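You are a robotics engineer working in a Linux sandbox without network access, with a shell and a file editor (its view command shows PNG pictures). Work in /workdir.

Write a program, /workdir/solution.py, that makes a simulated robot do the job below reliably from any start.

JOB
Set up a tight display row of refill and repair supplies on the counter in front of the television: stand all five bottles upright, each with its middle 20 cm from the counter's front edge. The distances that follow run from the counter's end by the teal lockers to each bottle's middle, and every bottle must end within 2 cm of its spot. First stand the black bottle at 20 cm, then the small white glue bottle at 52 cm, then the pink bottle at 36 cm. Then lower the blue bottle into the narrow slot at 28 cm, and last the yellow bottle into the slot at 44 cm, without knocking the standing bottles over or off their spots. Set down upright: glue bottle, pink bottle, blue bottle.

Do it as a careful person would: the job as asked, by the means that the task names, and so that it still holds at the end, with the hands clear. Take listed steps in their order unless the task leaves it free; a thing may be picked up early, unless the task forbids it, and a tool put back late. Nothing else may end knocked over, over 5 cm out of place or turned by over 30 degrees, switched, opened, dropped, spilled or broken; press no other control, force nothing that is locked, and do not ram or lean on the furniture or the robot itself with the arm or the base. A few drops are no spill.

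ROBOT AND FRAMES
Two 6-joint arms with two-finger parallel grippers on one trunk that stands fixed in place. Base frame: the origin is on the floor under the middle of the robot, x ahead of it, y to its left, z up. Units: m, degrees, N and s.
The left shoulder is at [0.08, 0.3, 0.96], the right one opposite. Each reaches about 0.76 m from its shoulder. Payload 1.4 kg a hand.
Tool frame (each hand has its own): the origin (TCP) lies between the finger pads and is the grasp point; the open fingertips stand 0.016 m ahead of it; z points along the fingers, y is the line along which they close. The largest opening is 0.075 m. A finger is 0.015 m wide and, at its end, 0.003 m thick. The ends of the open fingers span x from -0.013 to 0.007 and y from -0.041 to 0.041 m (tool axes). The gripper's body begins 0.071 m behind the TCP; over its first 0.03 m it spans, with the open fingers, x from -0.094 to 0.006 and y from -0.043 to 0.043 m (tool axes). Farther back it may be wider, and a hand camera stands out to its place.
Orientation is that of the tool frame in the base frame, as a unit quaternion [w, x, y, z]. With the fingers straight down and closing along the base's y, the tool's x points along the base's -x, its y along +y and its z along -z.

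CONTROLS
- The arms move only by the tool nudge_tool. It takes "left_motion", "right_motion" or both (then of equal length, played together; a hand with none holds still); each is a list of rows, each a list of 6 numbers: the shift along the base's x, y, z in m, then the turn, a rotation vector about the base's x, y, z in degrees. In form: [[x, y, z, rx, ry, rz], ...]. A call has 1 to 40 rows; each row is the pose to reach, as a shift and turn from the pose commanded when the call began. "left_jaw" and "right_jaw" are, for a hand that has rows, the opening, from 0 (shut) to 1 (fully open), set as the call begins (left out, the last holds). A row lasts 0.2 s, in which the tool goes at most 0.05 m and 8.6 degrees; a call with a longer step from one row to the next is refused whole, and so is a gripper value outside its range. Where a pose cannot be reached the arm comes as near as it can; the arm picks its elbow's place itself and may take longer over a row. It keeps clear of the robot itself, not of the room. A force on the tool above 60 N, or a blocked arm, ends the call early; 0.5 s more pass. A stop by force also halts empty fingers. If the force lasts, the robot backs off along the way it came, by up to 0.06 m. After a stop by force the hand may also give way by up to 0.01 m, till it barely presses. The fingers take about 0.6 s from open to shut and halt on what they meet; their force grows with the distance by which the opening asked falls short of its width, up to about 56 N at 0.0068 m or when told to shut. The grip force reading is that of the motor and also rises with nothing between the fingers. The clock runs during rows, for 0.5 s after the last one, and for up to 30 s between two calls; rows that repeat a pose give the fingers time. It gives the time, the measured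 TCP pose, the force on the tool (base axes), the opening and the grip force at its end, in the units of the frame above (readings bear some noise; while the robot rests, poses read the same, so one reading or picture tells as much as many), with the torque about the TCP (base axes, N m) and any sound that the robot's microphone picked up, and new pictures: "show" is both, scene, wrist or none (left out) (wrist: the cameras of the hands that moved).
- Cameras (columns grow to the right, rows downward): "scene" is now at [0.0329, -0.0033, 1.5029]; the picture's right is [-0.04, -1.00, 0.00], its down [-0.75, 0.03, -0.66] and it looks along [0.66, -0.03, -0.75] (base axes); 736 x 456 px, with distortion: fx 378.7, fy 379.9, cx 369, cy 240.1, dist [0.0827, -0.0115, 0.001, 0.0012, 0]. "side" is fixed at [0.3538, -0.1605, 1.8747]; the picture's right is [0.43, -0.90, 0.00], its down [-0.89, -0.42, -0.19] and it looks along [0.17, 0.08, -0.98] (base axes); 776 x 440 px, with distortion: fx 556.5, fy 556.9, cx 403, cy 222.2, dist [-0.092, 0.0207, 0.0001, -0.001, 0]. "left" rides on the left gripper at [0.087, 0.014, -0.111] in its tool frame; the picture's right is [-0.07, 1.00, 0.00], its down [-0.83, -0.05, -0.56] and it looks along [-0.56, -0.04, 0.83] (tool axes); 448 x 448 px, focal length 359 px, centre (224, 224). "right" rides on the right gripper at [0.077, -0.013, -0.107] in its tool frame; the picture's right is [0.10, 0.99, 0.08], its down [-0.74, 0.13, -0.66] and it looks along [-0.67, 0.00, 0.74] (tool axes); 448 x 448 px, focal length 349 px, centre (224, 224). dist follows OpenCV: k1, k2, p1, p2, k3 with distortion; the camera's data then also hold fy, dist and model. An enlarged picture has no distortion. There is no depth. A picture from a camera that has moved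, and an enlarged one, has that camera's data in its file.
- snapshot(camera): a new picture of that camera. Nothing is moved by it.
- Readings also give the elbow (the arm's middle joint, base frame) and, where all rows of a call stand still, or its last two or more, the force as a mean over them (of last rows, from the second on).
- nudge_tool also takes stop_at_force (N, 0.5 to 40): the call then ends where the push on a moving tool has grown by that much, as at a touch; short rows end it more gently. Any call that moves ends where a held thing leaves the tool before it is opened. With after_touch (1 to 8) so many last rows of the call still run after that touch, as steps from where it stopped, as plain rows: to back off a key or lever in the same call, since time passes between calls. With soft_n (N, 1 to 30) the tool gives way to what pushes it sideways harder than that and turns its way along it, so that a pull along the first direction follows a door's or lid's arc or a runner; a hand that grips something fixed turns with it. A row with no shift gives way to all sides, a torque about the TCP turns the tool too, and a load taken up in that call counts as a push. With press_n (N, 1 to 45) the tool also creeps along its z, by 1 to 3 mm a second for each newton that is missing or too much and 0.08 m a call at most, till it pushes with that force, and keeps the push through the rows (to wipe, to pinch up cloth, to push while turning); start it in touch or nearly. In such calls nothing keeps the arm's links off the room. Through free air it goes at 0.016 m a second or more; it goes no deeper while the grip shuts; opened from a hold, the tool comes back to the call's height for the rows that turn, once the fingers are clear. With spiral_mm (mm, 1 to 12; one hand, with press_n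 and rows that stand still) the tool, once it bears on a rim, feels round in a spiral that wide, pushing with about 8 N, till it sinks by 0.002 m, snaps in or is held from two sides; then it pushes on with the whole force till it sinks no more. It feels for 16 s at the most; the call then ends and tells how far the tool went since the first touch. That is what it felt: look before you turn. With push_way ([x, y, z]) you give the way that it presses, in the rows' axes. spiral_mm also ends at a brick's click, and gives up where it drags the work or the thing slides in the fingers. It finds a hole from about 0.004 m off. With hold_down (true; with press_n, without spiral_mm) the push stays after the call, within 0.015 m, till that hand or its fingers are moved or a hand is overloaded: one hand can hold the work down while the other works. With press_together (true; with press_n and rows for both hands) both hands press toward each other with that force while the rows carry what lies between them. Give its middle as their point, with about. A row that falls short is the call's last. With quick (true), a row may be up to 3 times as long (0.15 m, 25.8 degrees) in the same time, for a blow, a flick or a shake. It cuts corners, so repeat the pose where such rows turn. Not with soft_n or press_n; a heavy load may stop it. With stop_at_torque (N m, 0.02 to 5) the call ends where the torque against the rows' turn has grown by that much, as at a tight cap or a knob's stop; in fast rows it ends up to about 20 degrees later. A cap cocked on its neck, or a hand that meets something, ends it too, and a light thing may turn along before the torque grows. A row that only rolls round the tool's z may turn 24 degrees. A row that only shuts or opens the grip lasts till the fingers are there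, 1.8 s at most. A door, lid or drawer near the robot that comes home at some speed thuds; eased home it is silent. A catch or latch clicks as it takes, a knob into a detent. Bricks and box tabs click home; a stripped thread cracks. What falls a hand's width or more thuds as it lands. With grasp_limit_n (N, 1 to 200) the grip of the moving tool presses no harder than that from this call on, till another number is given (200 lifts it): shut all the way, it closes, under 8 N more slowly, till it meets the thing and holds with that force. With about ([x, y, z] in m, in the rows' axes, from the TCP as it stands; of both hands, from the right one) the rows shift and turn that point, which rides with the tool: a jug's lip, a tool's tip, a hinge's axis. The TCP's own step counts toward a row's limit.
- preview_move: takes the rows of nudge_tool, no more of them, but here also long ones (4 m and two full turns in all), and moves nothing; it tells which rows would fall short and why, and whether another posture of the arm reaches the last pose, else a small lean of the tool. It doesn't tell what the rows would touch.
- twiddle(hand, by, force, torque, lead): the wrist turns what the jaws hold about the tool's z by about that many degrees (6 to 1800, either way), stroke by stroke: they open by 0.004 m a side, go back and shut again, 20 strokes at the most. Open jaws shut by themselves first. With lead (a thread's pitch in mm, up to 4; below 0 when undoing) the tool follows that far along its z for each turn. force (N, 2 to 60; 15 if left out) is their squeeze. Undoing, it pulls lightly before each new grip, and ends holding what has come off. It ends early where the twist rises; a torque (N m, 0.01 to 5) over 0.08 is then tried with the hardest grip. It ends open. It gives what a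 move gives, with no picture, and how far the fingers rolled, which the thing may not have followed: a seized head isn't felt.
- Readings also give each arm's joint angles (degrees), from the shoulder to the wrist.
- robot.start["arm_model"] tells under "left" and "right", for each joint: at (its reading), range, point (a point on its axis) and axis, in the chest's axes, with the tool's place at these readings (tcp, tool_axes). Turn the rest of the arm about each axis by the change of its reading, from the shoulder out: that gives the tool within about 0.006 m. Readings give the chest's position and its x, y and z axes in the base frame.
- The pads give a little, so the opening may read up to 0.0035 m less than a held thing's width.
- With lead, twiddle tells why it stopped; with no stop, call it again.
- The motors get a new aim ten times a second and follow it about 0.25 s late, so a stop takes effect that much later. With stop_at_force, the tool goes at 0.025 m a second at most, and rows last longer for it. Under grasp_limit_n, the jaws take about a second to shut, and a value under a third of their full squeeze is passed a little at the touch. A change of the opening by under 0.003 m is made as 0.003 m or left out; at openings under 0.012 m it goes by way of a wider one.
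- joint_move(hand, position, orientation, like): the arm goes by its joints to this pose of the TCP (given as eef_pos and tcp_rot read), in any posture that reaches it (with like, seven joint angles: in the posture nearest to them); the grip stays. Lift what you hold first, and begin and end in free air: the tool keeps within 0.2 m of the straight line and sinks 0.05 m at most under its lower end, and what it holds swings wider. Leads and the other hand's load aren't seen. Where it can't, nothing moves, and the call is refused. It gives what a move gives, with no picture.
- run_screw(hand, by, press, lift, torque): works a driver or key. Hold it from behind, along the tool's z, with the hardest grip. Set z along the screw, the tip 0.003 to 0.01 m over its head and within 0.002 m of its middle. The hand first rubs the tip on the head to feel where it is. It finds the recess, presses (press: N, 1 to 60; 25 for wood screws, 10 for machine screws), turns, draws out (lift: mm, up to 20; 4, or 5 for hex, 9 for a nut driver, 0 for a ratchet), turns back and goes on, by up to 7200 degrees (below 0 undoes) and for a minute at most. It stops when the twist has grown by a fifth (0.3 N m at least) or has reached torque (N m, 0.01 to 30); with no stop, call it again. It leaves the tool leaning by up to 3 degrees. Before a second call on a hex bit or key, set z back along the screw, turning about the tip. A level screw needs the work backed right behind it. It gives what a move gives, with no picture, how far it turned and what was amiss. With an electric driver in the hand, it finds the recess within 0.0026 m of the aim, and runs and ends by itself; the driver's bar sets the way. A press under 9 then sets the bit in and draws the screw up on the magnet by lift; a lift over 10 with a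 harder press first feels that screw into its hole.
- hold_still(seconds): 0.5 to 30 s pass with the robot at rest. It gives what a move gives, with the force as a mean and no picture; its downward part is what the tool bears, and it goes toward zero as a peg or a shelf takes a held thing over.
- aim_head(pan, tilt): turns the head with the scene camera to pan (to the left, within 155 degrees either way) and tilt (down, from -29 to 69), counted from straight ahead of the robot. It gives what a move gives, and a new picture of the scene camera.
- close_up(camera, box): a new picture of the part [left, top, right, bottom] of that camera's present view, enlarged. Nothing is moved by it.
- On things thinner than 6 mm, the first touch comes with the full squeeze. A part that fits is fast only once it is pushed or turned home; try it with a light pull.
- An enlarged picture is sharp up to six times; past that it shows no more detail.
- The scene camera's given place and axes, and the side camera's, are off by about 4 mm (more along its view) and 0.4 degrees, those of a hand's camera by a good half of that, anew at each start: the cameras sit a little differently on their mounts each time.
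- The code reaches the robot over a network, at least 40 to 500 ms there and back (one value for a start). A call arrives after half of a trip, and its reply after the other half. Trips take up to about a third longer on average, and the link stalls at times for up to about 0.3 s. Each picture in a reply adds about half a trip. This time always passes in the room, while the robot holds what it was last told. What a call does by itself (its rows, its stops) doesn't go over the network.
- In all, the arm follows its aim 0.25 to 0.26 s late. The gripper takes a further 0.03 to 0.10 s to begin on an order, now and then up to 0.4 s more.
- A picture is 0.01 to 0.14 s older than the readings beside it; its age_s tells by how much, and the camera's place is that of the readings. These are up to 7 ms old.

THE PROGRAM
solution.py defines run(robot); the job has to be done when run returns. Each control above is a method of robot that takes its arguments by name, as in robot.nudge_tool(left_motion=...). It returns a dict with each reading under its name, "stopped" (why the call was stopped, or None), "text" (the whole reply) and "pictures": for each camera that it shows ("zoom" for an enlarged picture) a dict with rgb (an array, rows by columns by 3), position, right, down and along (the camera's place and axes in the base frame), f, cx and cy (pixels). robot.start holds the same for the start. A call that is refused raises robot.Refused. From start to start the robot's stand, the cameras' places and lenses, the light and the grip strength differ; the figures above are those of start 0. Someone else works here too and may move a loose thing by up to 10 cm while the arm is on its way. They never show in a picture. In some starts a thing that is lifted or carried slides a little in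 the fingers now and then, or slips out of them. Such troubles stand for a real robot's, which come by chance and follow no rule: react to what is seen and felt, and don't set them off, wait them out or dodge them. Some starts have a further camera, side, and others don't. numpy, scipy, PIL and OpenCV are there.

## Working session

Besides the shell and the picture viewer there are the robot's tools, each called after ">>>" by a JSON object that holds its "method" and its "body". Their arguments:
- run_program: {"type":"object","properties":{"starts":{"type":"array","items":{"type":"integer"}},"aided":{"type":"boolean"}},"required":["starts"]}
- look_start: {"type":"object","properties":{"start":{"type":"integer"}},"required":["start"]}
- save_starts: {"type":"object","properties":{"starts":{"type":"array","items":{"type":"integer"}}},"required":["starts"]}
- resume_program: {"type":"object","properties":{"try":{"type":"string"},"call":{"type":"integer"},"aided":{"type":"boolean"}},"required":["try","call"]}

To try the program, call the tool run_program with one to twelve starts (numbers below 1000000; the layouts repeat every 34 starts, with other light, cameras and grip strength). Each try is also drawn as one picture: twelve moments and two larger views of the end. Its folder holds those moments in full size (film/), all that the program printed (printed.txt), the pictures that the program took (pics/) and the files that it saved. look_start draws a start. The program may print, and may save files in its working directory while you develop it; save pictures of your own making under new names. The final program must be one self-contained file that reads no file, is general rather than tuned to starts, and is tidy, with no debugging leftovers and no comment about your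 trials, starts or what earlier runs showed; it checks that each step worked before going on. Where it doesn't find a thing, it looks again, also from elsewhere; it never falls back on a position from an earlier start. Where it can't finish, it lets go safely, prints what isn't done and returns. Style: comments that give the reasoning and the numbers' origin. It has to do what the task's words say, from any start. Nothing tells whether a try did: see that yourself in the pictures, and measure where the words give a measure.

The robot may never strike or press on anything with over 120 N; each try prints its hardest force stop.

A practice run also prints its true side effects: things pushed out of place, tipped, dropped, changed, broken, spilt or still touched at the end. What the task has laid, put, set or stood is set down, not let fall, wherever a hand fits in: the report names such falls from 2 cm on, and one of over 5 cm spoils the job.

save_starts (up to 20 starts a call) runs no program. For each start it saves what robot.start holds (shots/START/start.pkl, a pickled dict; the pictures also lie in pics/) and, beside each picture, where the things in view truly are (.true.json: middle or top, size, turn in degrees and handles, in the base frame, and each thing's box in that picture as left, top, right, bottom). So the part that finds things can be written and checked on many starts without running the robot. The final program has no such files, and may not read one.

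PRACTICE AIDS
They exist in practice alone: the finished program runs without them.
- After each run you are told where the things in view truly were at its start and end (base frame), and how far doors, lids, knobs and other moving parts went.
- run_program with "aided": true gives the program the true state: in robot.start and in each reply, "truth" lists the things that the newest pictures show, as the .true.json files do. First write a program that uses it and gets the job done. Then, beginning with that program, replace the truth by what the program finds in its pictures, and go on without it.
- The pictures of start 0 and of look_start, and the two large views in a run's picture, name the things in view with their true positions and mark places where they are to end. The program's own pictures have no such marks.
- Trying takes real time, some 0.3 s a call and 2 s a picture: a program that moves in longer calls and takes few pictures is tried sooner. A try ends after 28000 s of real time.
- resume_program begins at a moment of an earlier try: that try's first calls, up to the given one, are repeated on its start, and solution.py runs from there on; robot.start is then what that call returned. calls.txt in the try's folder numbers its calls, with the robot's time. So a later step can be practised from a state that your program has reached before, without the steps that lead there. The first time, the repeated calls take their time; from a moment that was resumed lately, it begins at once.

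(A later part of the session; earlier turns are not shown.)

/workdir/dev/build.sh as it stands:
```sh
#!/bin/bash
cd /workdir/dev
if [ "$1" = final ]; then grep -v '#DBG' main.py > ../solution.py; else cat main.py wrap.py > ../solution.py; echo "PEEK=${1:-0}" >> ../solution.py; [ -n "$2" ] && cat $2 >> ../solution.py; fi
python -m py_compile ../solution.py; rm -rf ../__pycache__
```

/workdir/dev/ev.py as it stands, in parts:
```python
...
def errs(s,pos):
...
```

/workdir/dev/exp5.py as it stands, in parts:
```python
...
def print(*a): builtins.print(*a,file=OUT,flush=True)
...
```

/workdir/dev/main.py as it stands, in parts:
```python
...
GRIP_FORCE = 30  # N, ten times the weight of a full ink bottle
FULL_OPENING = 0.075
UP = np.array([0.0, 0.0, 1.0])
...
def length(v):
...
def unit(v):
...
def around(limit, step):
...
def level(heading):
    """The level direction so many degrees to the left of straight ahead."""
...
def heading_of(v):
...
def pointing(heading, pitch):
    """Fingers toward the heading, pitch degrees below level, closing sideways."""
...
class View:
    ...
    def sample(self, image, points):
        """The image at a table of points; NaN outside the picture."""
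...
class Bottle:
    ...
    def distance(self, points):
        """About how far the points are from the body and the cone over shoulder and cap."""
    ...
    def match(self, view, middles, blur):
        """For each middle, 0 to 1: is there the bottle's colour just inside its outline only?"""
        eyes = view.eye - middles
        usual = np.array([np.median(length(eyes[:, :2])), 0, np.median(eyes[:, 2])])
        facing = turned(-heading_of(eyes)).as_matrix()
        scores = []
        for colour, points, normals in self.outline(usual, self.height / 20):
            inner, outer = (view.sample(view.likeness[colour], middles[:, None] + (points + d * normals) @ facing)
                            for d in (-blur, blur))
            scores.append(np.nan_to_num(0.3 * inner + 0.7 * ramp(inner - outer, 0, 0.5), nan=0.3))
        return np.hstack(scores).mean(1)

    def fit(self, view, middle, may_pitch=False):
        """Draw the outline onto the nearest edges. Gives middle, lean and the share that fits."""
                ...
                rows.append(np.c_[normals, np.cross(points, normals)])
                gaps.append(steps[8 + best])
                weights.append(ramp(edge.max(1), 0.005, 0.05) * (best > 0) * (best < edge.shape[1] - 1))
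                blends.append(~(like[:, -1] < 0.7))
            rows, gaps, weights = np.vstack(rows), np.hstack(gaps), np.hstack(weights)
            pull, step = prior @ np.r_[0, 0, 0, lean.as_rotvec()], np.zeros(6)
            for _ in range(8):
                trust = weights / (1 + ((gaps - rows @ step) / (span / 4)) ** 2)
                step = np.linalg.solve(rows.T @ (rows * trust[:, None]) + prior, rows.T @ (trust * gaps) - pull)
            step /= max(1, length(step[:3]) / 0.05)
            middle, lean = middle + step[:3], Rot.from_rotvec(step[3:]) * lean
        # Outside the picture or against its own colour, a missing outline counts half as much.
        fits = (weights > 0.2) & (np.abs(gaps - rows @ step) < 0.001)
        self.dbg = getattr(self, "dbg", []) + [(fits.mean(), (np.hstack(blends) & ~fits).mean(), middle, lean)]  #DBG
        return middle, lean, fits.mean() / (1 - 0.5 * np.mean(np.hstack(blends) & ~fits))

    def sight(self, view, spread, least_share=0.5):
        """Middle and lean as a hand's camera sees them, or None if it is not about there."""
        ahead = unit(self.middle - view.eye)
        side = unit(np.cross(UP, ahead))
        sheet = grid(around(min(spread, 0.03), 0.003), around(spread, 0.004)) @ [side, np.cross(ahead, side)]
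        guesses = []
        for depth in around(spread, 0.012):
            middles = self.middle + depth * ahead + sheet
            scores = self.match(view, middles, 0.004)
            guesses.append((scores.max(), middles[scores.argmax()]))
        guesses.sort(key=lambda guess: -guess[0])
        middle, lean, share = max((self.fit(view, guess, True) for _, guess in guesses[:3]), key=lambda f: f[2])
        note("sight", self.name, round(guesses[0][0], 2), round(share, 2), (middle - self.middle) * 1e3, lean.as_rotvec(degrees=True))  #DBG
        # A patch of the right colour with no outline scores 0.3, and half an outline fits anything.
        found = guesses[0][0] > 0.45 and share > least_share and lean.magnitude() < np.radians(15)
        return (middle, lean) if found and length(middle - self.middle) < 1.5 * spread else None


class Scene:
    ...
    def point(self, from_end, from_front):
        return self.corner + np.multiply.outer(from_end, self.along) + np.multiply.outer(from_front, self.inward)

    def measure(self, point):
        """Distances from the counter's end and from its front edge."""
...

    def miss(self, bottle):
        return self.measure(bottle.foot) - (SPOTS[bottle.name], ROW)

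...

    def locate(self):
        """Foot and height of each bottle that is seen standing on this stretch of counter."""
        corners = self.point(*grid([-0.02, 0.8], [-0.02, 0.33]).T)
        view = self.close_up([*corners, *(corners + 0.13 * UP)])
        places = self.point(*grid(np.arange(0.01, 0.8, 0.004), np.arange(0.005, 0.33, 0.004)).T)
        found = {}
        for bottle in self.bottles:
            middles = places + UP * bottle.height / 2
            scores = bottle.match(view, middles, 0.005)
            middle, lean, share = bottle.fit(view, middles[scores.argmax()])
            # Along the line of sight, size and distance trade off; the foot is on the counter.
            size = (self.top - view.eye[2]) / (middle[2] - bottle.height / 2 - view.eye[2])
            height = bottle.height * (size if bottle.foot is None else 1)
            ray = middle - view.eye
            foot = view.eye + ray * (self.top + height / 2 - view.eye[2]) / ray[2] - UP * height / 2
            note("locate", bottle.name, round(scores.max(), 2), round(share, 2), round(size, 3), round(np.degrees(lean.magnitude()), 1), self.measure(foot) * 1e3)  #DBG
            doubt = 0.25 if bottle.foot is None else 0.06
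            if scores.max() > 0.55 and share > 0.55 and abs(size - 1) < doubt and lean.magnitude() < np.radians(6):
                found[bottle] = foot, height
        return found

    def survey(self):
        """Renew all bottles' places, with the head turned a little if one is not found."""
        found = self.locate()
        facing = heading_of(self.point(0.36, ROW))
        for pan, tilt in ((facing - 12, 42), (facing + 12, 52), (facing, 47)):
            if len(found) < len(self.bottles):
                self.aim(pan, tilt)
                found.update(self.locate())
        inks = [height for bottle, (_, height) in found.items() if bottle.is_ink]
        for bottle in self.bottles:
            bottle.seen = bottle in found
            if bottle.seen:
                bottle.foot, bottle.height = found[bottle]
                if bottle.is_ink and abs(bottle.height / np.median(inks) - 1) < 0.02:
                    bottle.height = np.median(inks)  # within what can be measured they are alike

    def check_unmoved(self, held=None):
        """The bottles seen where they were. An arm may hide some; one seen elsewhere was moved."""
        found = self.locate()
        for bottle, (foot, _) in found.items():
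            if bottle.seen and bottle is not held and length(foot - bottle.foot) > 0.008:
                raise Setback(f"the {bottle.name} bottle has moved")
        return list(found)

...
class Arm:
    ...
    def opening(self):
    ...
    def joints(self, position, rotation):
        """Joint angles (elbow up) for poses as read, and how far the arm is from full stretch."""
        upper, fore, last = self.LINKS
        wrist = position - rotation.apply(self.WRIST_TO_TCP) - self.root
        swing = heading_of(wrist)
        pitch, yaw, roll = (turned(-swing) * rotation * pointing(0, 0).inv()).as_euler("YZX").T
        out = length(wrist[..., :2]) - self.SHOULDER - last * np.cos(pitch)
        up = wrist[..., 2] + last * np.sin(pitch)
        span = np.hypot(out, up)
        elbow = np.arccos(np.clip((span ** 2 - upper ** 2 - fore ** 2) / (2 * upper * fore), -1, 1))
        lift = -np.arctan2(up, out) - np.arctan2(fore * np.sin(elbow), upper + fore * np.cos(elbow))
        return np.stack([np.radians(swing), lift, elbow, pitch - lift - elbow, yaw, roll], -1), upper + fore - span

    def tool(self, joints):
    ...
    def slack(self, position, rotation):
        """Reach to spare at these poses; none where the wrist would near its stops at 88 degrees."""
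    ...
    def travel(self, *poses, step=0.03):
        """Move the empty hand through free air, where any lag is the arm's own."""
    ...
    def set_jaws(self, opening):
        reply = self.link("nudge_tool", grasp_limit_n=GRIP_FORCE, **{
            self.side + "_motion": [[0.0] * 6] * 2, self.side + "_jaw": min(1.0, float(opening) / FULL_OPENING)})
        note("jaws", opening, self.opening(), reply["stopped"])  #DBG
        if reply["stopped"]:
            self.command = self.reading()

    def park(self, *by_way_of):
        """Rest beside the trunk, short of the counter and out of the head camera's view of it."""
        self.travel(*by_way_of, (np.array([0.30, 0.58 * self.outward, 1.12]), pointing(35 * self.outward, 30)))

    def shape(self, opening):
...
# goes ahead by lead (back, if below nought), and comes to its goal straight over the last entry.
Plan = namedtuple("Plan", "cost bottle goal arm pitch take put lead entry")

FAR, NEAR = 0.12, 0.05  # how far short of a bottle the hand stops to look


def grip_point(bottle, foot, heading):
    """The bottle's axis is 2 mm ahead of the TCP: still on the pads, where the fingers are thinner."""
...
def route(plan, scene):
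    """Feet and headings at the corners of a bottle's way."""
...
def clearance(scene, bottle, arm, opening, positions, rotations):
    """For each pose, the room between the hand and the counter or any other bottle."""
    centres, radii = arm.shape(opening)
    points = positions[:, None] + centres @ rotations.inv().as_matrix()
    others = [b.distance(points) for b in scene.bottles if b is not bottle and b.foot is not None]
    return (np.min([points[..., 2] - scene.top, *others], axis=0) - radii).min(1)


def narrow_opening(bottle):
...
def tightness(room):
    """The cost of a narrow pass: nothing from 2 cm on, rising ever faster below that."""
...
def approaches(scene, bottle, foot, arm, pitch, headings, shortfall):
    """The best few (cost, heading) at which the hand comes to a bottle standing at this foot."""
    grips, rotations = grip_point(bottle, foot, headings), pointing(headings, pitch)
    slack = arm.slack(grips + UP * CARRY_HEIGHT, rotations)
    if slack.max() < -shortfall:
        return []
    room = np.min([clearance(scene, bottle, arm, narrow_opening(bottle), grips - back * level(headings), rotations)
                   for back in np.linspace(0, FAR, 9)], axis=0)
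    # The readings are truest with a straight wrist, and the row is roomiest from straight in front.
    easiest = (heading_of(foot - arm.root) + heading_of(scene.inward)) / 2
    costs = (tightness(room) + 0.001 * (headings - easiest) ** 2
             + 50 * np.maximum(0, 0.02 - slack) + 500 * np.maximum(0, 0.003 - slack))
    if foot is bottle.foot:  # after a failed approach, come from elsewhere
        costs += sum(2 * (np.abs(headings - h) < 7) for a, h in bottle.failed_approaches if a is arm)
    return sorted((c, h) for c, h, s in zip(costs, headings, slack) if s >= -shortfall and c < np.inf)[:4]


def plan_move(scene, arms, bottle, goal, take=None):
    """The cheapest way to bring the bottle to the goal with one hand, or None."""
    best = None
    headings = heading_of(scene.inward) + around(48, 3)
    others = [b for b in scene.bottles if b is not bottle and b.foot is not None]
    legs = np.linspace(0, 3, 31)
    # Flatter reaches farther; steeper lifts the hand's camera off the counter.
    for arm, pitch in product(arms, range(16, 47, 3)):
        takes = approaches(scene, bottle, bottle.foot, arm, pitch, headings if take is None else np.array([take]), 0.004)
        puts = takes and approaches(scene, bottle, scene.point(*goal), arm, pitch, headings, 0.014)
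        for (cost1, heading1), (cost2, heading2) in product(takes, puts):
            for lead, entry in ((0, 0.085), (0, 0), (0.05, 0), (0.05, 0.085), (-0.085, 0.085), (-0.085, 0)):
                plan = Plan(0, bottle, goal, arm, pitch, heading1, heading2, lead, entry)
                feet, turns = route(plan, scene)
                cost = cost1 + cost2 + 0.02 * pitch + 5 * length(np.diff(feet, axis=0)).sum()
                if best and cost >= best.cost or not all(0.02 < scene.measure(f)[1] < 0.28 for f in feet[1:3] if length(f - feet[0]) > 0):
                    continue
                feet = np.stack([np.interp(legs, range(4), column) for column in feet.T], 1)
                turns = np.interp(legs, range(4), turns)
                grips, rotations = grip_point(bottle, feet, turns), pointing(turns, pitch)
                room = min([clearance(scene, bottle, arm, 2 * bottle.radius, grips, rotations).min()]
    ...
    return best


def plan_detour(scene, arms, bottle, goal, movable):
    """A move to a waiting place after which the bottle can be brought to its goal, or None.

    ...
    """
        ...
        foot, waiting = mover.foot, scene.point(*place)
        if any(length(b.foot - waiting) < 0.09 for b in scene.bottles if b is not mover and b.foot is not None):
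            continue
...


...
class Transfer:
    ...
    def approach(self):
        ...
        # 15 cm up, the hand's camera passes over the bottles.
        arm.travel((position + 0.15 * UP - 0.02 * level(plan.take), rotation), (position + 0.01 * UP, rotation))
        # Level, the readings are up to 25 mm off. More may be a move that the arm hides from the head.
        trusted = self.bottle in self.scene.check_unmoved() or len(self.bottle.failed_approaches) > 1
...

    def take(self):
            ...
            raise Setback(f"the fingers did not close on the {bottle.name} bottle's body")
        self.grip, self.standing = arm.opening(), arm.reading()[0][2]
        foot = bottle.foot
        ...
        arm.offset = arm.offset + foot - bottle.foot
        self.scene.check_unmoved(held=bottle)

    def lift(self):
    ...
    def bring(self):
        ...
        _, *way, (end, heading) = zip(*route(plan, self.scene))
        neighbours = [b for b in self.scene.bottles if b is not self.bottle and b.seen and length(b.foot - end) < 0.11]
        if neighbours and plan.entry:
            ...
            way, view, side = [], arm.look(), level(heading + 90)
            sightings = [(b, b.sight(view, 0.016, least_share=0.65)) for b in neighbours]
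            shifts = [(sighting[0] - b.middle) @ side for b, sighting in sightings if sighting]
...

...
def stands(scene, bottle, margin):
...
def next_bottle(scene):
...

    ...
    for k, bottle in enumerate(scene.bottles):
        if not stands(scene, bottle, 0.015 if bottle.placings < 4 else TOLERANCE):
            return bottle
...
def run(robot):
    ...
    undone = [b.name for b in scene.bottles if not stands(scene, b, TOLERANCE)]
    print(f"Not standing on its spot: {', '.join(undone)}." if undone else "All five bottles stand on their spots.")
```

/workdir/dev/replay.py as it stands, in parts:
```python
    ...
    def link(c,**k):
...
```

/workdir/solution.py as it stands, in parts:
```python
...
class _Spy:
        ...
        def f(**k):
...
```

```bash
cd /workdir/dev && python - <<'E'
s=open('main.py').read()
def rep(a,b):
    global s
    assert s.count(a)==1,(s.count(a),a)
    s=s.replace(a,b)
s=''.join(l for l in s.splitlines(True) if 'self.dbg' not in l)
rep("least_share=0.5)","least_share=0.6)")
rep("least_share=0.65)","least_share=0.7)")
rep("share > 0.55 and","share > 0.6 and")
rep("        self.scene.check_unmoved(held=bottle)\n","")
rep("        self.grip, self.standing = arm.opening()","        self.scene.check_unmoved(held=bottle)\n        self.grip, self.standing = arm.opening()")
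open('main.py','w').write(s)
E
ls ../runs/013_start169; cat ../runs/013_start169/printed.txt | head -3; tail -3 ../runs/013_start169/calls.txt | cut -c1-200; grep -hE "(far|at) \| locate black" ../runs/01[23]*/out.txt | awk '$6>0.5 && $6<0.8 {print $1,$2,$6,$7,$8,$9,$10,$11,$12}' | sort -k4,4n | tail -22; grep -v '#DBG' main.py | awk 'length>110{print NR": "length}' | tr '\n' ' '
```

```text
calls.txt
film
film.png
log.pkl
out.txt
pics
printed.txt
solution.py
Looking again: the black bottle has moved.
Looking again: the glue bottle is not in front of the left hand.
Looking again: the pink bottle is not in front of the right hand.
179 384.5 s nudge_tool
180 389.7 s nudge_tool
181 390.2 s close_up
black at 0.51 0.36 0.953 2.9 [248.2 54.7] 
black at 0.59 0.38 0.98 2.1 [197.9 190.3] 
black at 0.61 0.42 0.956 0.2 [251.4 63.9] 
black far 0.74 0.42 1.01 2.8 [230. 68.2] 
black at 0.57 0.44 0.946 0.4 [247.7 65.6] 
black far 0.71 0.45 1.06 0.8 [248.4 74.8] 
black at 0.63 0.47 0.957 0.8 [241.4 65.6] 
black far 0.62 0.47 1.004 0.5 [244.6 58.7] 
pink at 0.64 0.48 0.99 0.3 [198.7 197.7] 
black at 0.69 0.5 0.939 1.6 [212.1 196.3] 
black far 0.76 0.51 1.001 1.8 [222.4 64.5] 
black far 0.67 0.54 0.995 0.5 [251. 73.7] 
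black at 0.6 0.56 0.955 2.1 [248.2 69.2] 
black far 0.7 0.57 0.993 1.3 [243.9 58.9] 
black far 0.74 0.59 0.995 0.6 [236.6 85.8] 
black far 0.77 0.59 1.003 0.0 [248.9 53.9] 
black far 0.76 0.65 0.994 0.3 [219.5 55.9] 
black far 0.73 0.66 0.999 0.5 [250.8 72.7] 
black far 0.77 0.66 1.002 0.3 [244.3 72.7] 
black far 0.78 0.67 1.003 0.6 [250.9 70.3] 
black far 0.78 0.7 1.001 0.1 [233.6 48.4] 
black far 0.79 0.74 1.002 0.9 [244. 68.] 
209: 114 240: 112 258: 112 282: 113 372: 114 500: 115 580: 113 586: 111 644: 115 663: 121 670: 138 692: 112 776: 112 824: 119 930: 116 
```

```bash
cd /workdir/dev && python - <<'E'
s=open('main.py').read()
def rep(a,b):
    global s
    assert s.count(a)==1,(s.count(a),a)
    s=s.replace(a,b)
rep("def locate(self):","def locate(self, least_score=0.55):")
rep('''            doubt = 0.25 if bottle.foot is None else 0.06
            if scores.max() > 0.55 and share > 0.6 and abs(size - 1) < doubt and lean.magnitude() < np.radians(6):
''','''            right_size = abs(size - 1) < (0.25 if bottle.foot is None else 0.06)
            upright = lean.magnitude() < np.radians(6)
            if scores.max() > least_score and share > 0.55 and right_size and upright:
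''')
rep('''        found = self.locate()
        for bottle, (foot, _)''','''        found = self.locate(least_score=0.75)
        for bottle, (foot, _)''')
rep("length(foot - bottle.foot) > 0.008","length(foot - bottle.foot) > 0.01")
rep('''        for bottle in self.bottles:
            bottle.seen = bottle in found
            if bottle.seen:
                bottle.foot, bottle.height = found[bottle]
                if bottle.is_ink and abs(bottle.height / np.median(inks) - 1) < 0.02:
                    bottle.height = np.median(inks)  # within what can be measured they are alike
''','''        for bottle in found:
            bottle.foot, bottle.height = found[bottle]
            if bottle.is_ink and abs(bottle.height / np.median(inks) - 1) < 0.02:
                bottle.height = np.median(inks)  # within what can be measured they are alike
        for bottle in self.bottles:
            bottle.seen = bottle in found

    def is_hidden(self, bottle):
        """Is it out of sight because a bottle whose turn comes later stands before it?"""
        if bottle.seen or bottle.foot is None:
            return False
        ray = bottle.foot + np.outer(np.arange(0, 0.2, 0.01), unit(self.wide.eye - bottle.foot))
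        later = self.bottles[self.bottles.index(bottle) + 1:]
        return any(b.seen and b.distance(ray).min() < bottle.radius / 2 for b in later)
''')
rep('''        if not stands(scene, bottle, 0.015 if''','''        if bottle.placings and scene.is_hidden(bottle):
            continue
        if not stands(scene, bottle, 0.015 if''')
rep('''                step = np.linalg.solve(rows.T @ (rows * trust[:, None]) + prior, rows.T @ (trust * gaps) - pull)
''','''                step = np.linalg.solve(trust * rows.T @ rows + prior, trust * rows.T @ gaps - pull)
''')
rep('''            inner, outer = (view.sample(view.likeness[colour], middles[:, None] + (points + d * normals) @ facing)
                            for d in (-blur, blur))
''','''            inner, outer = (view.sample(view.likeness[colour], middles[:, None] + line @ facing)
                            for line in (points - blur * normals, points + blur * normals))
''')
rep('''        middle, lean, share = max((self.fit(view, guess, True) for _, guess in guesses[:3]), key=lambda f: f[2])
''','''        fits = [self.fit(view, guess, may_pitch=True) for _, guess in guesses[:3]]
        middle, lean, share = max(fits, key=lambda fit: fit[2])
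''')
rep('''        return self.corner + np.multiply.outer(from_end, self.along) + np.multiply.outer(from_front, self.inward)
''','''        return self.corner + np.stack([from_end, from_front], -1) @ [self.along, self.inward]
''')
rep('''        self.travel(*by_way_of, (np.array([0.30, 0.58 * self.outward, 1.12]), pointing(35 * self.outward, 30)))
''','''        rest = np.array([0.30, 0.58 * self.outward, 1.12]), pointing(35 * self.outward, 30)
        self.travel(*by_way_of, rest)
''')
rep('''        reply = self.link("nudge_tool", grasp_limit_n=GRIP_FORCE, **{
            self.side + "_motion": [[0.0] * 6] * 2, self.side + "_jaw": min(1.0, float(opening) / FULL_OPENING)})
''','''        still, jaw = [[0.0] * 6] * 2, min(1.0, float(opening) / FULL_OPENING)
        reply = self.link("nudge_tool", grasp_limit_n=GRIP_FORCE,
                          **{self.side + "_motion": still, self.side + "_jaw": jaw})
''')
rep('''        return np.stack([np.radians(swing), lift, elbow, pitch - lift - elbow, yaw, roll], -1), upper + fore - span
''','''        angles = [np.radians(swing), lift, elbow, pitch - lift - elbow, yaw, roll]
        return np.stack(angles, -1), upper + fore - span
''')
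i=s.index("def plan_move("); j=s.index("def plan_detour(")
s=s[:i]+'''def carrying_cost(scene, plan):
    """The cost of the narrowest pass on a bottle's way; endless if the way can't be gone."""
    bottle, arm = plan.bottle, plan.arm
    legs = np.linspace(0, 3, 31)
    *feet, turns = (np.interp(legs, range(4), column) for column in np.c_[route(plan, scene)].T)
    feet = np.stack(feet, 1)
    grips, rotations = grip_point(bottle, feet, turns), pointing(turns, plan.pitch)
    # Keep over the counter in case of a slip, and short of the television's stand at 0.33 m.
    depths = [scene.measure(foot)[1] for foot in feet[::10]]
    if min(depths) < min(0.02, depths[0]) or max(depths) > max(0.28, depths[0]):
        return np.inf
    if arm.slack(grips, rotations).min() < -PUT_SHORT:
        return np.inf
    rooms = [b.distance(feet).min() - bottle.radius for b in scene.others(bottle)]
    return tightness(min([clearance(scene, bottle, arm, 2 * bottle.radius, grips, rotations).min(), *rooms]))


def plan_move(scene, arms, bottle, goal, take=None):
    """The cheapest way to bring the bottle to the goal with one hand, or None."""
    best, least = None, np.inf
    headings = heading_of(scene.inward) + around(48, 3)
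    take_headings = headings if take is None else np.array([take])
    # Flatter reaches farther; steeper lifts the hand's camera off the counter.
    for arm, pitch in product(arms, range(16, 47, 3)):
        takes = approaches(scene, bottle, bottle.foot, arm, pitch, take_headings, TAKE_SHORT)
        puts = takes and approaches(scene, bottle, scene.point(*goal), arm, pitch, headings, PUT_SHORT)
        for (cost1, heading1), (cost2, heading2), (lead, entry) in product(takes, puts, LEADS_AND_ENTRIES):
            plan = Plan(bottle, goal, arm, pitch, heading1, heading2, lead, entry)
            cost = cost1 + cost2 + 0.02 * pitch + 5 * length(np.diff(route(plan, scene)[0], axis=0)).sum()
            if cost < least:
                cost += carrying_cost(scene, plan)
            if cost < least:
                best, least = plan, cost
    plan_move.cost = least  #DBG
    return best


'''+s[j:]
rep('"cost bottle goal','"bottle goal')
rep('''FAR, NEAR = 0.12, 0.05  # how far short of a bottle the hand stops to look
''','''# 85 mm is a bottle's width and some room.
LEADS_AND_ENTRIES = [(0, 0.085), (0, 0), (0.05, 0), (0.05, 0.085), (-0.085, 0.085), (-0.085, 0)]

FAR, NEAR = 0.12, 0.05  # how far short of a bottle the hand stops to look
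TAKE_SHORT, PUT_SHORT = 0.004, 0.014  # lack of reach that the pads' length and the tolerance make up for
''')
rep('put lead entry")\n\n','put lead entry")\n')
rep('''    def miss(self, bottle):''','''    def others(self, bottle):
        return [b for b in self.bottles if b is not bottle and b.foot is not None]

    def miss(self, bottle):''')
rep("[b.distance(points) for b in scene.bottles if b is not bottle and b.foot is not None]","[b.distance(points) for b in scene.others(bottle)]")
rep("for b in scene.bottles if b is not mover and b.foot is not None)","for b in scene.others(mover))")
rep("[b for b in self.scene.bottles if b is not self.bottle and b.seen and length(b.foot - end) < 0.11]","[b for b in self.scene.others(self.bottle) if length(b.foot - end) < 0.11]")
rep('''    room = np.min([clearance(scene, bottle, arm, narrow_opening(bottle), grips - back * level(headings), rotations)
''','''    opening = narrow_opening(bottle)
    room = np.min([clearance(scene, bottle, arm, opening, grips - back * level(headings), rotations)
''')
rep('''        arm.travel((position + 0.15 * UP - 0.02 * level(plan.take), rotation), (position + 0.01 * UP, rotation))
''','''        above = position + 0.15 * UP - 0.02 * level(plan.take)
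        arm.travel((above, rotation), (position + 0.01 * UP, rotation))
''')
rep('''    print(f"Not standing on its spot: {', '.join(undone)}." if undone else "All five bottles stand on their spots.")
''','''    if undone:
        print(f"Not standing on its spot: {', '.join(undone)}.")
    else:
        print("All five bottles stand on their spots.")
''')
open('main.py','w').write(s)
E
sed -i 's/p\.cost/plan_move.cost/' plantest.py mc.py; python plantest.py | sed -n '1p;8p;17p;22p;27p'; ./build.sh final; awk 'length>110{print NR": "length}' ../solution.py; wc -l ../solution.py; python -m pyflakes ../solution.py; grep -nE "\b(note|tag|peek)\(" ../solution.py
```

```text
 0 |r c 1.4 p22   9 -12 0,0 s107 |l c 3.1 p34 -12   0 0,0 s  3 |r c 1.1 p22  12  12 0,0 s 78 |r c 2.7 p22   0   0 0,8 s 97 |l c 2.5 p25  -6 -18 0,8 s  7 1.3s
 7 |r c 9.0 p16   9  -9 5,0 s  0 |l c 2.2 p34  -9  15 0,0 s 13 |l c 1.2 p22 -15 -15 0,0 s 20 |l c12.9 p16 -30 -12 0,8 s -0 |l c 2.3 p22  -3 -15 0,8 s 45 1.3s
16 |r c 1.4 p22   3 -15 0,0 s 50 |l c 4.1 p34 -18   0 0,0 s  3 |r c 1.1 p22   9   6 0,0 s 37 |r c 2.6 p22  -6   0 0,8 s 51 |l c 2.6 p25 -12 -18 0,8 s  3 1.2s
21 |l c 2.2 p22  -9 -18 0,0 s 24 |l c 1.9 p31   3   6 0,0 s 21 |l c 1.2 p22  -3  -3 0,0 s 51 |l c 4.4 p22 -12   0 0,8 s 39 |l c 2.8 p22  12 -15 0,8 s 42 1.6s
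26 |r c 1.4 p22   9  -9 0,0 s 84 |l c 4.1 p31 -12   9 0,8 s 11 |r c 1.1 p22  15  12 0,0 s 47 |r c 3.0 p22   0   0 0,8 s 68 |l c 2.1 p25  -6 -18 0,8 s 15 1.1s
964 ../solution.py
python3.13: No module named pyflakes
```

>>> {"method": "run_program", "body": {"starts": [2047,3120,4191,5263,6335,7411,8480,9552,10627,11698,12773,13846]}}

```text
start 2047: the program ran to its end; ended at 447 s after 226 calls; force stops 0; side effects: none; picture: runs/014_start2047/film.png
truly, at the start (base frame, m): black ink bottle middle [0.588, -0.036, 0.937], turned 84.0 degrees; demo counter top top [0.751, 0.892, 0.873], turned -85.0 degrees; screen glue bottle middle [0.588, 0.198, 0.923], turned 96.0 degrees; magenta ink bottle middle [0.578, 0.083, 0.937], turned 108.0 degrees; cyan ink bottle middle [0.618, -0.146, 0.937], turned 104.0 degrees; yellow ink bottle middle [0.59, 0.316, 0.937], turned 96.0 degrees; AA battery pack middle [0.651, 0.527, 0.883], turned -109.0 degrees
truly, at the end (base frame, m): black ink bottle middle [0.744, -0.061, 0.937], turned 59.0 degrees; demo counter top top [0.751, 0.892, 0.873], turned -85.0 degrees; screen glue bottle middle [0.715, 0.257, 0.923], turned 122.0 degrees; magenta ink bottle middle [0.726, 0.092, 0.937], turned 111.0 degrees; cyan ink bottle middle [0.73, 0.009, 0.937], turned 136.0 degrees; yellow ink bottle middle [0.721, 0.175, 0.937], turned 76.0 degrees; AA battery pack middle [0.651, 0.527, 0.883], turned -109.0 degrees
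truly, parts that move: television power switch turns from 0 (shut) to 50 (open) degrees: -0 at the start, -0 to -0 on the way, -0 at the end; media box power switch turns from 0 (shut) to 50 (open) degrees: 0 at the start, 0 to 0 on the way, 0 at the end
Looking again: the left arm stopped: stopped in row 17 (left hand): the held thing left the tool; the commanded pose is now the measured one.
Looking again: the left arm stopped: stopped in row 6 (left hand): the held thing left the tool; the commanded pose is now the measured one.
All five bottles stand on their spots.

start 3120: the program ran to its end; ended at 318 s after 186 calls; force stops 0; side effects: none; picture: runs/014_start3120/film.png
truly, at the start (base frame, m): black ink bottle middle [0.548, -0.187, 0.948], turned 97.0 degrees; demo counter top top [0.819, 0.714, 0.888], turned -93.0 degrees; screen glue bottle middle [0.547, 0.068, 0.935], turned 70.0 degrees; magenta ink bottle middle [0.553, -0.058, 0.948], turned 100.0 degrees; cyan ink bottle middle [0.551, -0.313, 0.948], turned 89.0 degrees; yellow ink bottle middle [0.567, 0.171, 0.948], turned 73.0 degrees; AA battery pack middle [0.676, 0.447, 0.898], turned -114.0 degrees; demo counter speaker left door middle [0.532, 0.254, 0.476], turned to 0.0 degrees (shut 0.0, open 110.0); demo counter speaker right door middle [0.506, -0.194, 0.476], turned to 0.0 degrees (shut 0.0, open 110.0)
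truly, at the end (base frame, m): black ink bottle middle [0.674, -0.231, 0.948], turned 76.0 degrees; demo counter top top [0.819, 0.714, 0.888], turned -93.0 degrees; screen glue bottle middle [0.691, 0.082, 0.935], turned 88.0 degrees; magenta ink bottle middle [0.681, -0.075, 0.948], turned 98.0 degrees; cyan ink bottle middle [0.678, -0.153, 0.948], turned 77.0 degrees; yellow ink bottle middle [0.685, -0.001, 0.948], turned 64.0 degrees
truly, parts that move: demo counter speaker left door turns from 0 (shut) to 110 (open) degrees: 0 at the start, 0 to 0 on the way, 0 at the end; demo counter speaker right door turns from 0 (shut) to 110 (open) degrees: 0 at the start, 0 to 0 on the way, 0 at the end; television power switch turns from 0 (shut) to 50 (open) degrees: -0 at the start, -0 to -0 on the way, -0 at the end; media box power switch turns from 0 (shut) to 50 (open) degrees: 0 at the start, 0 to 0 on the way, 0 at the end
Looking again: the right arm stopped: stopped in row 4 (right hand): the held thing left the tool; the commanded pose is now the measured one.
All five bottles stand on their spots.

start 4191: the program ran to its end; ended at 194 s after 111 calls; force stops 0; side effects: none; picture: runs/014_start4191/film.png
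truly, at the start (base frame, m): black ink bottle middle [0.513, -0.154, 0.932], turned 111.0 degrees; screen glue bottle middle [0.497, 0.091, 0.92], turned 85.0 degrees; magenta ink bottle middle [0.503, -0.026, 0.932], turned 87.0 degrees; cyan ink bottle middle [0.541, -0.284, 0.932], turned 97.0 degrees; yellow ink bottle middle [0.505, 0.207, 0.932], turned 102.0 degrees; AA battery pack middle [0.57, 0.456, 0.884], turned -77.0 degrees; media box power switch middle [0.773, 0.499, 0.922], turned to 0.0 degrees (shut 0.0, open 50.0); demo counter speaker left door middle [0.46, 0.273, 0.462], turned to 0.0 degrees (shut 0.0, open 110.0); demo counter speaker right door middle [0.488, -0.175, 0.462], turned to 0.0 degrees (shut 0.0, open 110.0)
truly, at the end (base frame, m): black ink bottle middle [0.66, -0.186, 0.932], turned 90.0 degrees; demo counter top top [0.69, 0.764, 0.874], turned -86.0 degrees; screen glue bottle middle [0.642, 0.13, 0.92], turned 106.0 degrees; magenta ink bottle middle [0.648, -0.031, 0.932], turned 93.0 degrees; cyan ink bottle middle [0.656, -0.112, 0.932], turned 100.0 degrees; yellow ink bottle middle [0.645, 0.048, 0.932], turned 93.0 degrees; AA battery pack middle [0.57, 0.456, 0.884], turned -77.0 degrees; phone case pack middle [0.549, 0.785, 0.883], turned 110.0 degrees
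truly, parts that move: media box power switch turns from 0 (shut) to 50 (open) degrees: 0 at the start, 0 to 0 on the way, 0 at the end; demo counter speaker left door turns from 0 (shut) to 110 (open) degrees: 0 at the start, 0 to 0 on the way, 0 at the end; demo counter speaker right door turns from 0 (shut) to 110 (open) degrees: 0 at the start, 0 to 0 on the way, 0 at the end; television power switch turns from 0 (shut) to 50 (open) degrees: -0 at the start, -0 to -0 on the way, -0 at the end; media box next channel key slides from 0 (shut) to 2 (open) mm: -0 at the start, -0 to -0 on the way, -0 at the end
All five bottles stand on their spots.

start 5263: the program ran to its end; ended at 241 s after 126 calls; force stops 0; side effects: none; picture: runs/014_start5263/film.png
truly, at the start (base frame, m): black ink bottle middle [0.542, -0.098, 0.937], turned 101.0 degrees; demo counter top top [0.834, 0.787, 0.872], turned -94.0 degrees; screen glue bottle middle [0.564, 0.131, 0.924], turned 102.0 degrees; magenta ink bottle middle [0.544, 0.008, 0.937], turned 81.0 degrees; cyan ink bottle middle [0.563, -0.227, 0.937], turned 105.0 degrees; yellow ink bottle middle [0.582, 0.239, 0.937], turned 93.0 degrees; AA battery pack middle [0.628, 0.543, 0.882], turned -161.0 degrees
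truly, at the end (base frame, m): black ink bottle middle [0.678, -0.153, 0.937], turned 69.0 degrees; demo counter top top [0.834, 0.787, 0.872], turned -94.0 degrees; screen glue bottle middle [0.704, 0.163, 0.924], turned 126.0 degrees; magenta ink bottle middle [0.69, 0.005, 0.937], turned 84.0 degrees; cyan ink bottle middle [0.686, -0.072, 0.937], turned 100.0 degrees; yellow ink bottle middle [0.699, 0.083, 0.937], turned 69.0 degrees; AA battery pack middle [0.628, 0.543, 0.882], turned -161.0 degrees
truly, parts that move: television power switch turns from 0 (shut) to 50 (open) degrees: -0 at the start, -0 to -0 on the way, -0 at the end; media box power switch turns from 0 (shut) to 50 (open) degrees: 0 at the start, 0 to 0 on the way, 0 at the end
All five bottles stand on their spots.

start 6335: the program ran to its end; ended at 206 s after 117 calls; force stops 0; side effects: none; picture: runs/014_start6335/film.png
truly, at the start (base frame, m): black ink bottle middle [0.526, -0.023, 0.944], turned 90.0 degrees; demo counter top top [0.816, 0.88, 0.884], turned -94.0 degrees; screen glue bottle middle [0.525, 0.239, 0.932], turned 68.0 degrees; magenta ink bottle middle [0.534, 0.117, 0.944], turned 103.0 degrees; cyan ink bottle middle [0.52, -0.14, 0.944], turned 78.0 degrees; yellow ink bottle middle [0.578, 0.345, 0.944], turned 99.0 degrees; AA battery pack middle [0.668, 0.567, 0.894], turned -91.0 degrees
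truly, at the end (base frame, m): black ink bottle middle [0.658, -0.062, 0.944], turned 91.0 degrees; demo counter top top [0.816, 0.88, 0.884], turned -94.0 degrees; screen glue bottle middle [0.68, 0.251, 0.932], turned 83.0 degrees; magenta ink bottle middle [0.669, 0.093, 0.944], turned 106.0 degrees; cyan ink bottle middle [0.661, 0.018, 0.944], turned 99.0 degrees; yellow ink bottle middle [0.676, 0.174, 0.944], turned 81.0 degrees; AA battery pack middle [0.668, 0.567, 0.894], turned -91.0 degrees
truly, parts that move: television power switch turns from 0 (shut) to 50 (open) degrees: -0 at the start, -0 to -0 on the way, -0 at the end; media box power switch turns from 0 (shut) to 50 (open) degrees: 0 at the start, 0 to 0 on the way, 0 at the end; media box next channel key slides from 0 (shut) to 2 (open) mm: -0 at the start, -0 to -0 on the way, -0 at the end
All five bottles stand on their spots.

start 7411: the program ran to its end; ended at 209 s after 116 calls; force stops 0; side effects: none; picture: runs/014_start7411/film.png
truly, at the start (base frame, m): black ink bottle middle [0.546, -0.175, 0.938], turned 72.0 degrees; demo counter top top [0.821, 0.71, 0.878], turned -93.0 degrees; screen glue bottle middle [0.544, 0.047, 0.925], turned 74.0 degrees; magenta ink bottle middle [0.54, -0.072, 0.938], turned 98.0 degrees; cyan ink bottle middle [0.554, -0.316, 0.938], turned 70.0 degrees; yellow ink bottle middle [0.579, 0.186, 0.938], turned 70.0 degrees; AA battery pack middle [0.653, 0.462, 0.888], turned -120.0 degrees; demo counter speaker left door middle [0.534, 0.25, 0.466], turned to 0.0 degrees (shut 0.0, open 110.0); demo counter speaker right door middle [0.509, -0.198, 0.466], turned to 0.0 degrees (shut 0.0, open 110.0)
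truly, at the end (base frame, m): black ink bottle middle [0.679, -0.228, 0.938], turned 51.0 degrees; demo counter top top [0.821, 0.71, 0.878], turned -93.0 degrees; screen glue bottle middle [0.696, 0.086, 0.925], turned 88.0 degrees; magenta ink bottle middle [0.685, -0.074, 0.938], turned 96.0 degrees; cyan ink bottle middle [0.682, -0.145, 0.938], turned 71.0 degrees; yellow ink bottle middle [0.696, 0.004, 0.938], turned 58.0 degrees
truly, parts that move: demo counter speaker left door turns from 0 (shut) to 110 (open) degrees: 0 at the start, 0 to 0 on the way, 0 at the end; demo counter speaker right door turns from 0 (shut) to 110 (open) degrees: 0 at the start, 0 to 0 on the way, 0 at the end; television power switch turns from 0 (shut) to 50 (open) degrees: -0 at the start, -0 to -0 on the way, -0 at the end; media box power switch turns from 0 (shut) to 50 (open) degrees: 0 at the start, 0 to 0 on the way, 0 at the end; media box next channel key slides from 0 (shut) to 2 (open) mm: -0 at the start, -0 to -0 on the way, -0 at the end
All five bottles stand on their spots.

start 8480: the program ran to its end; ended at 221 s after 120 calls; force stops 0; side effects: none; picture: runs/014_start8480/film.png
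truly, at the start (base frame, m): black ink bottle middle [0.541, 0.102, 0.947], turned 84.0 degrees; demo counter top top [0.709, 1.021, 0.889], turned -86.0 degrees; screen glue bottle middle [0.536, 0.332, 0.935], turned 106.0 degrees; magenta ink bottle middle [0.54, 0.226, 0.947], turned 108.0 degrees; cyan ink bottle middle [0.585, -0.026, 0.947], turned 92.0 degrees; yellow ink bottle middle [0.54, 0.469, 0.947], turned 82.0 degrees; speaker box middle [0.612, 0.253, 0.532], turned -85.0 degrees
truly, at the end (base frame, m): black ink bottle middle [0.691, 0.065, 0.947], turned 81.0 degrees; screen glue bottle middle [0.668, 0.383, 0.935], turned 109.0 degrees; magenta ink bottle middle [0.676, 0.226, 0.947], turned 108.0 degrees; cyan ink bottle middle [0.684, 0.146, 0.947], turned 110.0 degrees; yellow ink bottle middle [0.671, 0.305, 0.947], turned 60.0 degrees; AA battery pack middle [0.565, 0.734, 0.899], turned 40.0 degrees
truly, parts that move: television power switch turns from 0 (shut) to 50 (open) degrees: -0 at the start, -0 to -0 on the way, -0 at the end; media box power switch turns from 0 (shut) to 50 (open) degrees: 0 at the start, 0 to 0 on the way, 0 at the end; media box next channel key slides from 0 (shut) to 2 (open) mm: -0 at the start, -0 to -0 on the way, -0 at the end
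All five bottles stand on their spots.

start 9552: the program ran to its end; ended at 232 s after 114 calls; force stops 0; side effects: none; picture: runs/014_start9552/film.png
truly, at the start (base frame, m): black ink bottle middle [0.555, -0.11, 0.935], turned 102.0 degrees; demo counter top top [0.705, 0.827, 0.878], turned -84.0 degrees; screen glue bottle middle [0.545, 0.147, 0.923], turned 111.0 degrees; magenta ink bottle middle [0.557, 0.031, 0.935], turned 105.0 degrees; cyan ink bottle middle [0.607, -0.23, 0.935], turned 85.0 degrees; yellow ink bottle middle [0.548, 0.267, 0.935], turned 83.0 degrees; AA battery pack middle [0.566, 0.541, 0.888], turned -137.0 degrees; demo counter speaker left door middle [0.493, 0.328, 0.466], turned to 0.0 degrees (shut 0.0, open 110.0)
truly, at the end (base frame, m): black ink bottle middle [0.708, -0.125, 0.935], turned 87.0 degrees; demo counter top top [0.705, 0.827, 0.878], turned -84.0 degrees; screen glue bottle middle [0.683, 0.191, 0.923], turned 128.0 degrees; magenta ink bottle middle [0.696, 0.029, 0.935], turned 108.0 degrees; cyan ink bottle middle [0.705, -0.046, 0.935], turned 85.0 degrees; yellow ink bottle middle [0.686, 0.11, 0.935], turned 74.0 degrees; AA battery pack middle [0.566, 0.541, 0.888], turned -137.0 degrees; phone case pack middle [0.587, 0.801, 0.887], turned -37.0 degrees
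truly, parts that move: demo counter speaker left door turns from 0 (shut) to 110 (open) degrees: 0 at the start, 0 to 0 on the way, 0 at the end; television power switch turns from 0 (shut) to 50 (open) degrees: -0 at the start, -0 to -0 on the way, -0 at the end; media box power switch turns from 0 (shut) to 50 (open) degrees: 0 at the start, 0 to 0 on the way, 0 at the end; media box next channel key slides from 0 (shut) to 2 (open) mm: -0 at the start, -0 to -0 on the way, -0 at the end
All five bottles stand on their spots.

start 10627: the program ran to its end; ended at 268 s after 145 calls; force stops 0; side effects: none; picture: runs/014_start10627/film.png
truly, at the start (base frame, m): black ink bottle middle [0.549, -0.102, 0.946], turned 99.0 degrees; demo counter top top [0.729, 0.813, 0.889], turned -86.0 degrees; screen glue bottle middle [0.542, 0.135, 0.935], turned 109.0 degrees; magenta ink bottle middle [0.548, 0.002, 0.946], turned 77.0 degrees; cyan ink bottle middle [0.594, -0.221, 0.946], turned 112.0 degrees; yellow ink bottle middle [0.552, 0.259, 0.946], turned 98.0 degrees; AA battery pack middle [0.58, 0.469, 0.899], turned -142.0 degrees; demo counter speaker left door middle [0.5, 0.322, 0.477], turned to 0.0 degrees (shut 0.0, open 110.0)
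truly, at the end (base frame, m): black ink bottle middle [0.704, -0.142, 0.946], turned 72.0 degrees; demo counter top top [0.729, 0.813, 0.889], turned -86.0 degrees; screen glue bottle middle [0.681, 0.175, 0.935], turned 127.0 degrees; magenta ink bottle middle [0.691, 0.014, 0.946], turned 80.0 degrees; cyan ink bottle middle [0.693, -0.067, 0.946], turned 118.0 degrees; yellow ink bottle middle [0.687, 0.093, 0.946], turned 86.0 degrees; AA battery pack middle [0.58, 0.469, 0.899], turned -142.0 degrees; phone case pack middle [0.576, 0.792, 0.898], turned -44.0 degrees
truly, parts that move: demo counter speaker left door turns from 0 (shut) to 110 (open) degrees: 0 at the start, 0 to 0 on the way, 0 at the end; television power switch turns from 0 (shut) to 50 (open) degrees: -0 at the start, -0 to -0 on the way, -0 at the end; media box power switch turns from 0 (shut) to 50 (open) degrees: 0 at the start, 0 to 0 on the way, 0 at the end; media box next channel key slides from 0 (shut) to 2 (open) mm: -0 at the start, -0 to -0 on the way, -0 at the end
All five bottles stand on their spots.

start 11698: the program ran to its end; ended at 234 s after 118 calls; force stops 0; side effects: none; picture: runs/014_start11698/film.png
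truly, at the start (base frame, m): black ink bottle middle [0.519, 0.029, 0.947], turned 86.0 degrees; demo counter top top [0.77, 0.929, 0.882], turned -91.0 degrees; screen glue bottle middle [0.534, 0.255, 0.934], turned 99.0 degrees; magenta ink bottle middle [0.528, 0.136, 0.947], turned 98.0 degrees; cyan ink bottle middle [0.544, -0.086, 0.947], turned 94.0 degrees; yellow ink bottle middle [0.554, 0.372, 0.947], turned 104.0 degrees; AA battery pack middle [0.575, 0.587, 0.892], turned -115.0 degrees
truly, at the end (base frame, m): black ink bottle middle [0.662, -0.019, 0.947], turned 80.0 degrees; demo counter top top [0.77, 0.929, 0.882], turned -91.0 degrees; screen glue bottle middle [0.669, 0.302, 0.934], turned 123.0 degrees; magenta ink bottle middle [0.662, 0.141, 0.947], turned 101.0 degrees; cyan ink bottle middle [0.66, 0.06, 0.947], turned 111.0 degrees; yellow ink bottle middle [0.666, 0.221, 0.947], turned 82.0 degrees; AA battery pack middle [0.575, 0.587, 0.892], turned -115.0 degrees
truly, parts that move: television power switch turns from 0 (shut) to 50 (open) degrees: -0 at the start, -0 to -0 on the way, -0 at the end; media box power switch turns from 0 (shut) to 50 (open) degrees: 0 at the start, 0 to 0 on the way, 0 at the end; media box next channel key slides from 0 (shut) to 2 (open) mm: -0 at the start, -0 to -0 on the way, -0 at the end
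All five bottles stand on their spots.

start 12773: the program ran to its end; ended at 254 s after 139 calls; force stops 0; side effects: none; picture: runs/014_start12773/film.png
truly, at the start (base frame, m): black ink bottle middle [0.531, -0.156, 0.927], turned 93.0 degrees; demo counter top top [0.751, 0.731, 0.868], turned -89.0 degrees; screen glue bottle middle [0.545, 0.075, 0.915], turned 101.0 degrees; magenta ink bottle middle [0.518, -0.054, 0.927], turned 103.0 degrees; cyan ink bottle middle [0.553, -0.27, 0.927], turned 91.0 degrees; yellow ink bottle middle [0.544, 0.195, 0.927], turned 85.0 degrees; AA battery pack middle [0.608, 0.363, 0.878], turned -49.0 degrees; phone case pack middle [0.609, 0.669, 0.877], turned -40.0 degrees; demo counter speaker left door middle [0.5, 0.26, 0.463], turned to 0.0 degrees (shut 0.0, open 110.0)
truly, at the end (base frame, m): black ink bottle middle [0.676, -0.199, 0.928], turned 66.0 degrees; demo counter top top [0.751, 0.731, 0.868], turned -89.0 degrees; screen glue bottle middle [0.671, 0.116, 0.915], turned 126.0 degrees; magenta ink bottle middle [0.67, -0.041, 0.928], turned 100.0 degrees; cyan ink bottle middle [0.675, -0.124, 0.928], turned 87.0 degrees; yellow ink bottle middle [0.67, 0.036, 0.928], turned 73.0 degrees; phone case pack middle [0.609, 0.669, 0.877], turned -40.0 degrees; AA battery pack middle [0.608, 0.363, 0.878], turned -49.0 degrees
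truly, parts that move: demo counter speaker left door turns from 0 (shut) to 110 (open) degrees: 0 at the start, 0 to 0 on the way, 0 at the end; television power switch turns from 0 (shut) to 50 (open) degrees: -0 at the start, -0 to -0 on the way, -0 at the end; media box power switch turns from 0 (shut) to 50 (open) degrees: 0 at the start, 0 to 0 on the way, 0 at the end; media box next channel key slides from 0 (shut) to 2 (open) mm: -0 at the start, -0 to -0 on the way, -0 at the end
All five bottles stand on their spots.

start 13846: the program ran to its end; ended at 202 s after 115 calls; force stops 0; side effects: none; picture: runs/014_start13846/film.png
truly, at the start (base frame, m): black ink bottle middle [0.53, -0.108, 0.943], turned 102.0 degrees; demo counter top top [0.802, 0.783, 0.884], turned -93.0 degrees; screen glue bottle middle [0.531, 0.118, 0.93], turned 75.0 degrees; magenta ink bottle middle [0.516, 0.005, 0.943], turned 74.0 degrees; cyan ink bottle middle [0.537, -0.239, 0.943], turned 103.0 degrees; yellow ink bottle middle [0.574, 0.249, 0.943], turned 80.0 degrees; AA battery pack middle [0.623, 0.425, 0.894], turned -88.0 degrees; demo counter speaker left door middle [0.514, 0.324, 0.472], turned to 0.0 degrees (shut 0.0, open 110.0)
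truly, at the end (base frame, m): black ink bottle middle [0.658, -0.161, 0.943], turned 78.0 degrees; demo counter top top [0.802, 0.783, 0.884], turned -93.0 degrees; screen glue bottle middle [0.673, 0.157, 0.93], turned 89.0 degrees; magenta ink bottle middle [0.664, -0.005, 0.943], turned 70.0 degrees; cyan ink bottle middle [0.66, -0.08, 0.943], turned 102.0 degrees; yellow ink bottle middle [0.67, 0.073, 0.943], turned 65.0 degrees; AA battery pack middle [0.623, 0.425, 0.894], turned -88.0 degrees
truly, parts that move: demo counter speaker left door turns from 0 (shut) to 110 (open) degrees: 0 at the start, 0 to 0 on the way, 0 at the end; television power switch turns from 0 (shut) to 50 (open) degrees: -0 at the start, -0 to -0 on the way, -0 at the end; media box power switch turns from 0 (shut) to 50 (open) degrees: 0 at the start, 0 to 0 on the way, 0 at the end; media box next channel key slides from 0 (shut) to 2 (open) mm: -0 at the start, -0 to -0 on the way, -0 at the end
All five bottles stand on their spots.
```

```bash
cd /workdir/dev && cat > meas.py <<'E'
import sys
from ev import *
for l in sys.stdin:
    s,*v=map(int,l.split()); print(s,'L%d'%(s%34),errs(s,np.reshape(v,(5,2))/1e3)[0])
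E
python meas.py <<'E'
2047 744 -61 715 257 726 92 730 9 721 175
3120 674 -231 691 82 681 -75 678 -153 685 -1
4191 660 -186 642 130 648 -31 656 -112 645 48
5263 678 -153 704 163 690 5 686 -72 699 83
6335 658 -62 680 251 669 93 661 18 676 174
7411 679 -228 696 86 685 -74 682 -145 696 4
8480 691 65 668 383 676 226 684 146 671 305
9552 708 -125 683 191 696 29 705 -46 686 110
10627 704 -142 681 175 691 14 693 -67 687 93
11698 662 -19 669 302 662 141 660 60 666 221
12773 676 -199 671 116 670 -41 675 -124 670 36
13846 658 -161 673 157 664 -5 660 -80 670 73
E
```

```text
2047 L7   1, -0   1, -1  -5, -5  -8, -8  -2, -2 max 11.1?
3120 L26  -2, -1  -8, -2  -6, -3  -4, -1 -11, -3 max 11.9
4191 L9   4,  1   0,  3  -1, -2  -2,  1  -2,  0 max  3.8
5263 L27   1, -1  -1,  3  -0,  0   3,  1  -2,  4 max  4.1
6335 L11  -1,  4  -8,  2  -6,  3  -1,  1  -5,  4 max  7.9
7411 L33   6,  1  -0,  0  -0, -2   9, -1  -2,  5 max  8.6
8480 L14  -2,  5  -4,  5  -1,  2  -1,  4  -2,  2 max  5.9?
9552 L32   2, -2  -1,  4  -3,  1   1,  3  -1, -1 max  4.5
10627 L19  -1,  4  -4,  2  -5,  1  -6, -2  -6,  2 max  6.3
11698 L2   0, -1   1, -0   0, -4  -1, -5   0, -2 max  4.9?
12773 L23   4,  2  -1, -0   2, -3  -1,  1  -1, -2 max  4.2
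13846 L8  -1,  2  -3, -2  -5, -1   0, -1  -7,  0 max  6.6
```

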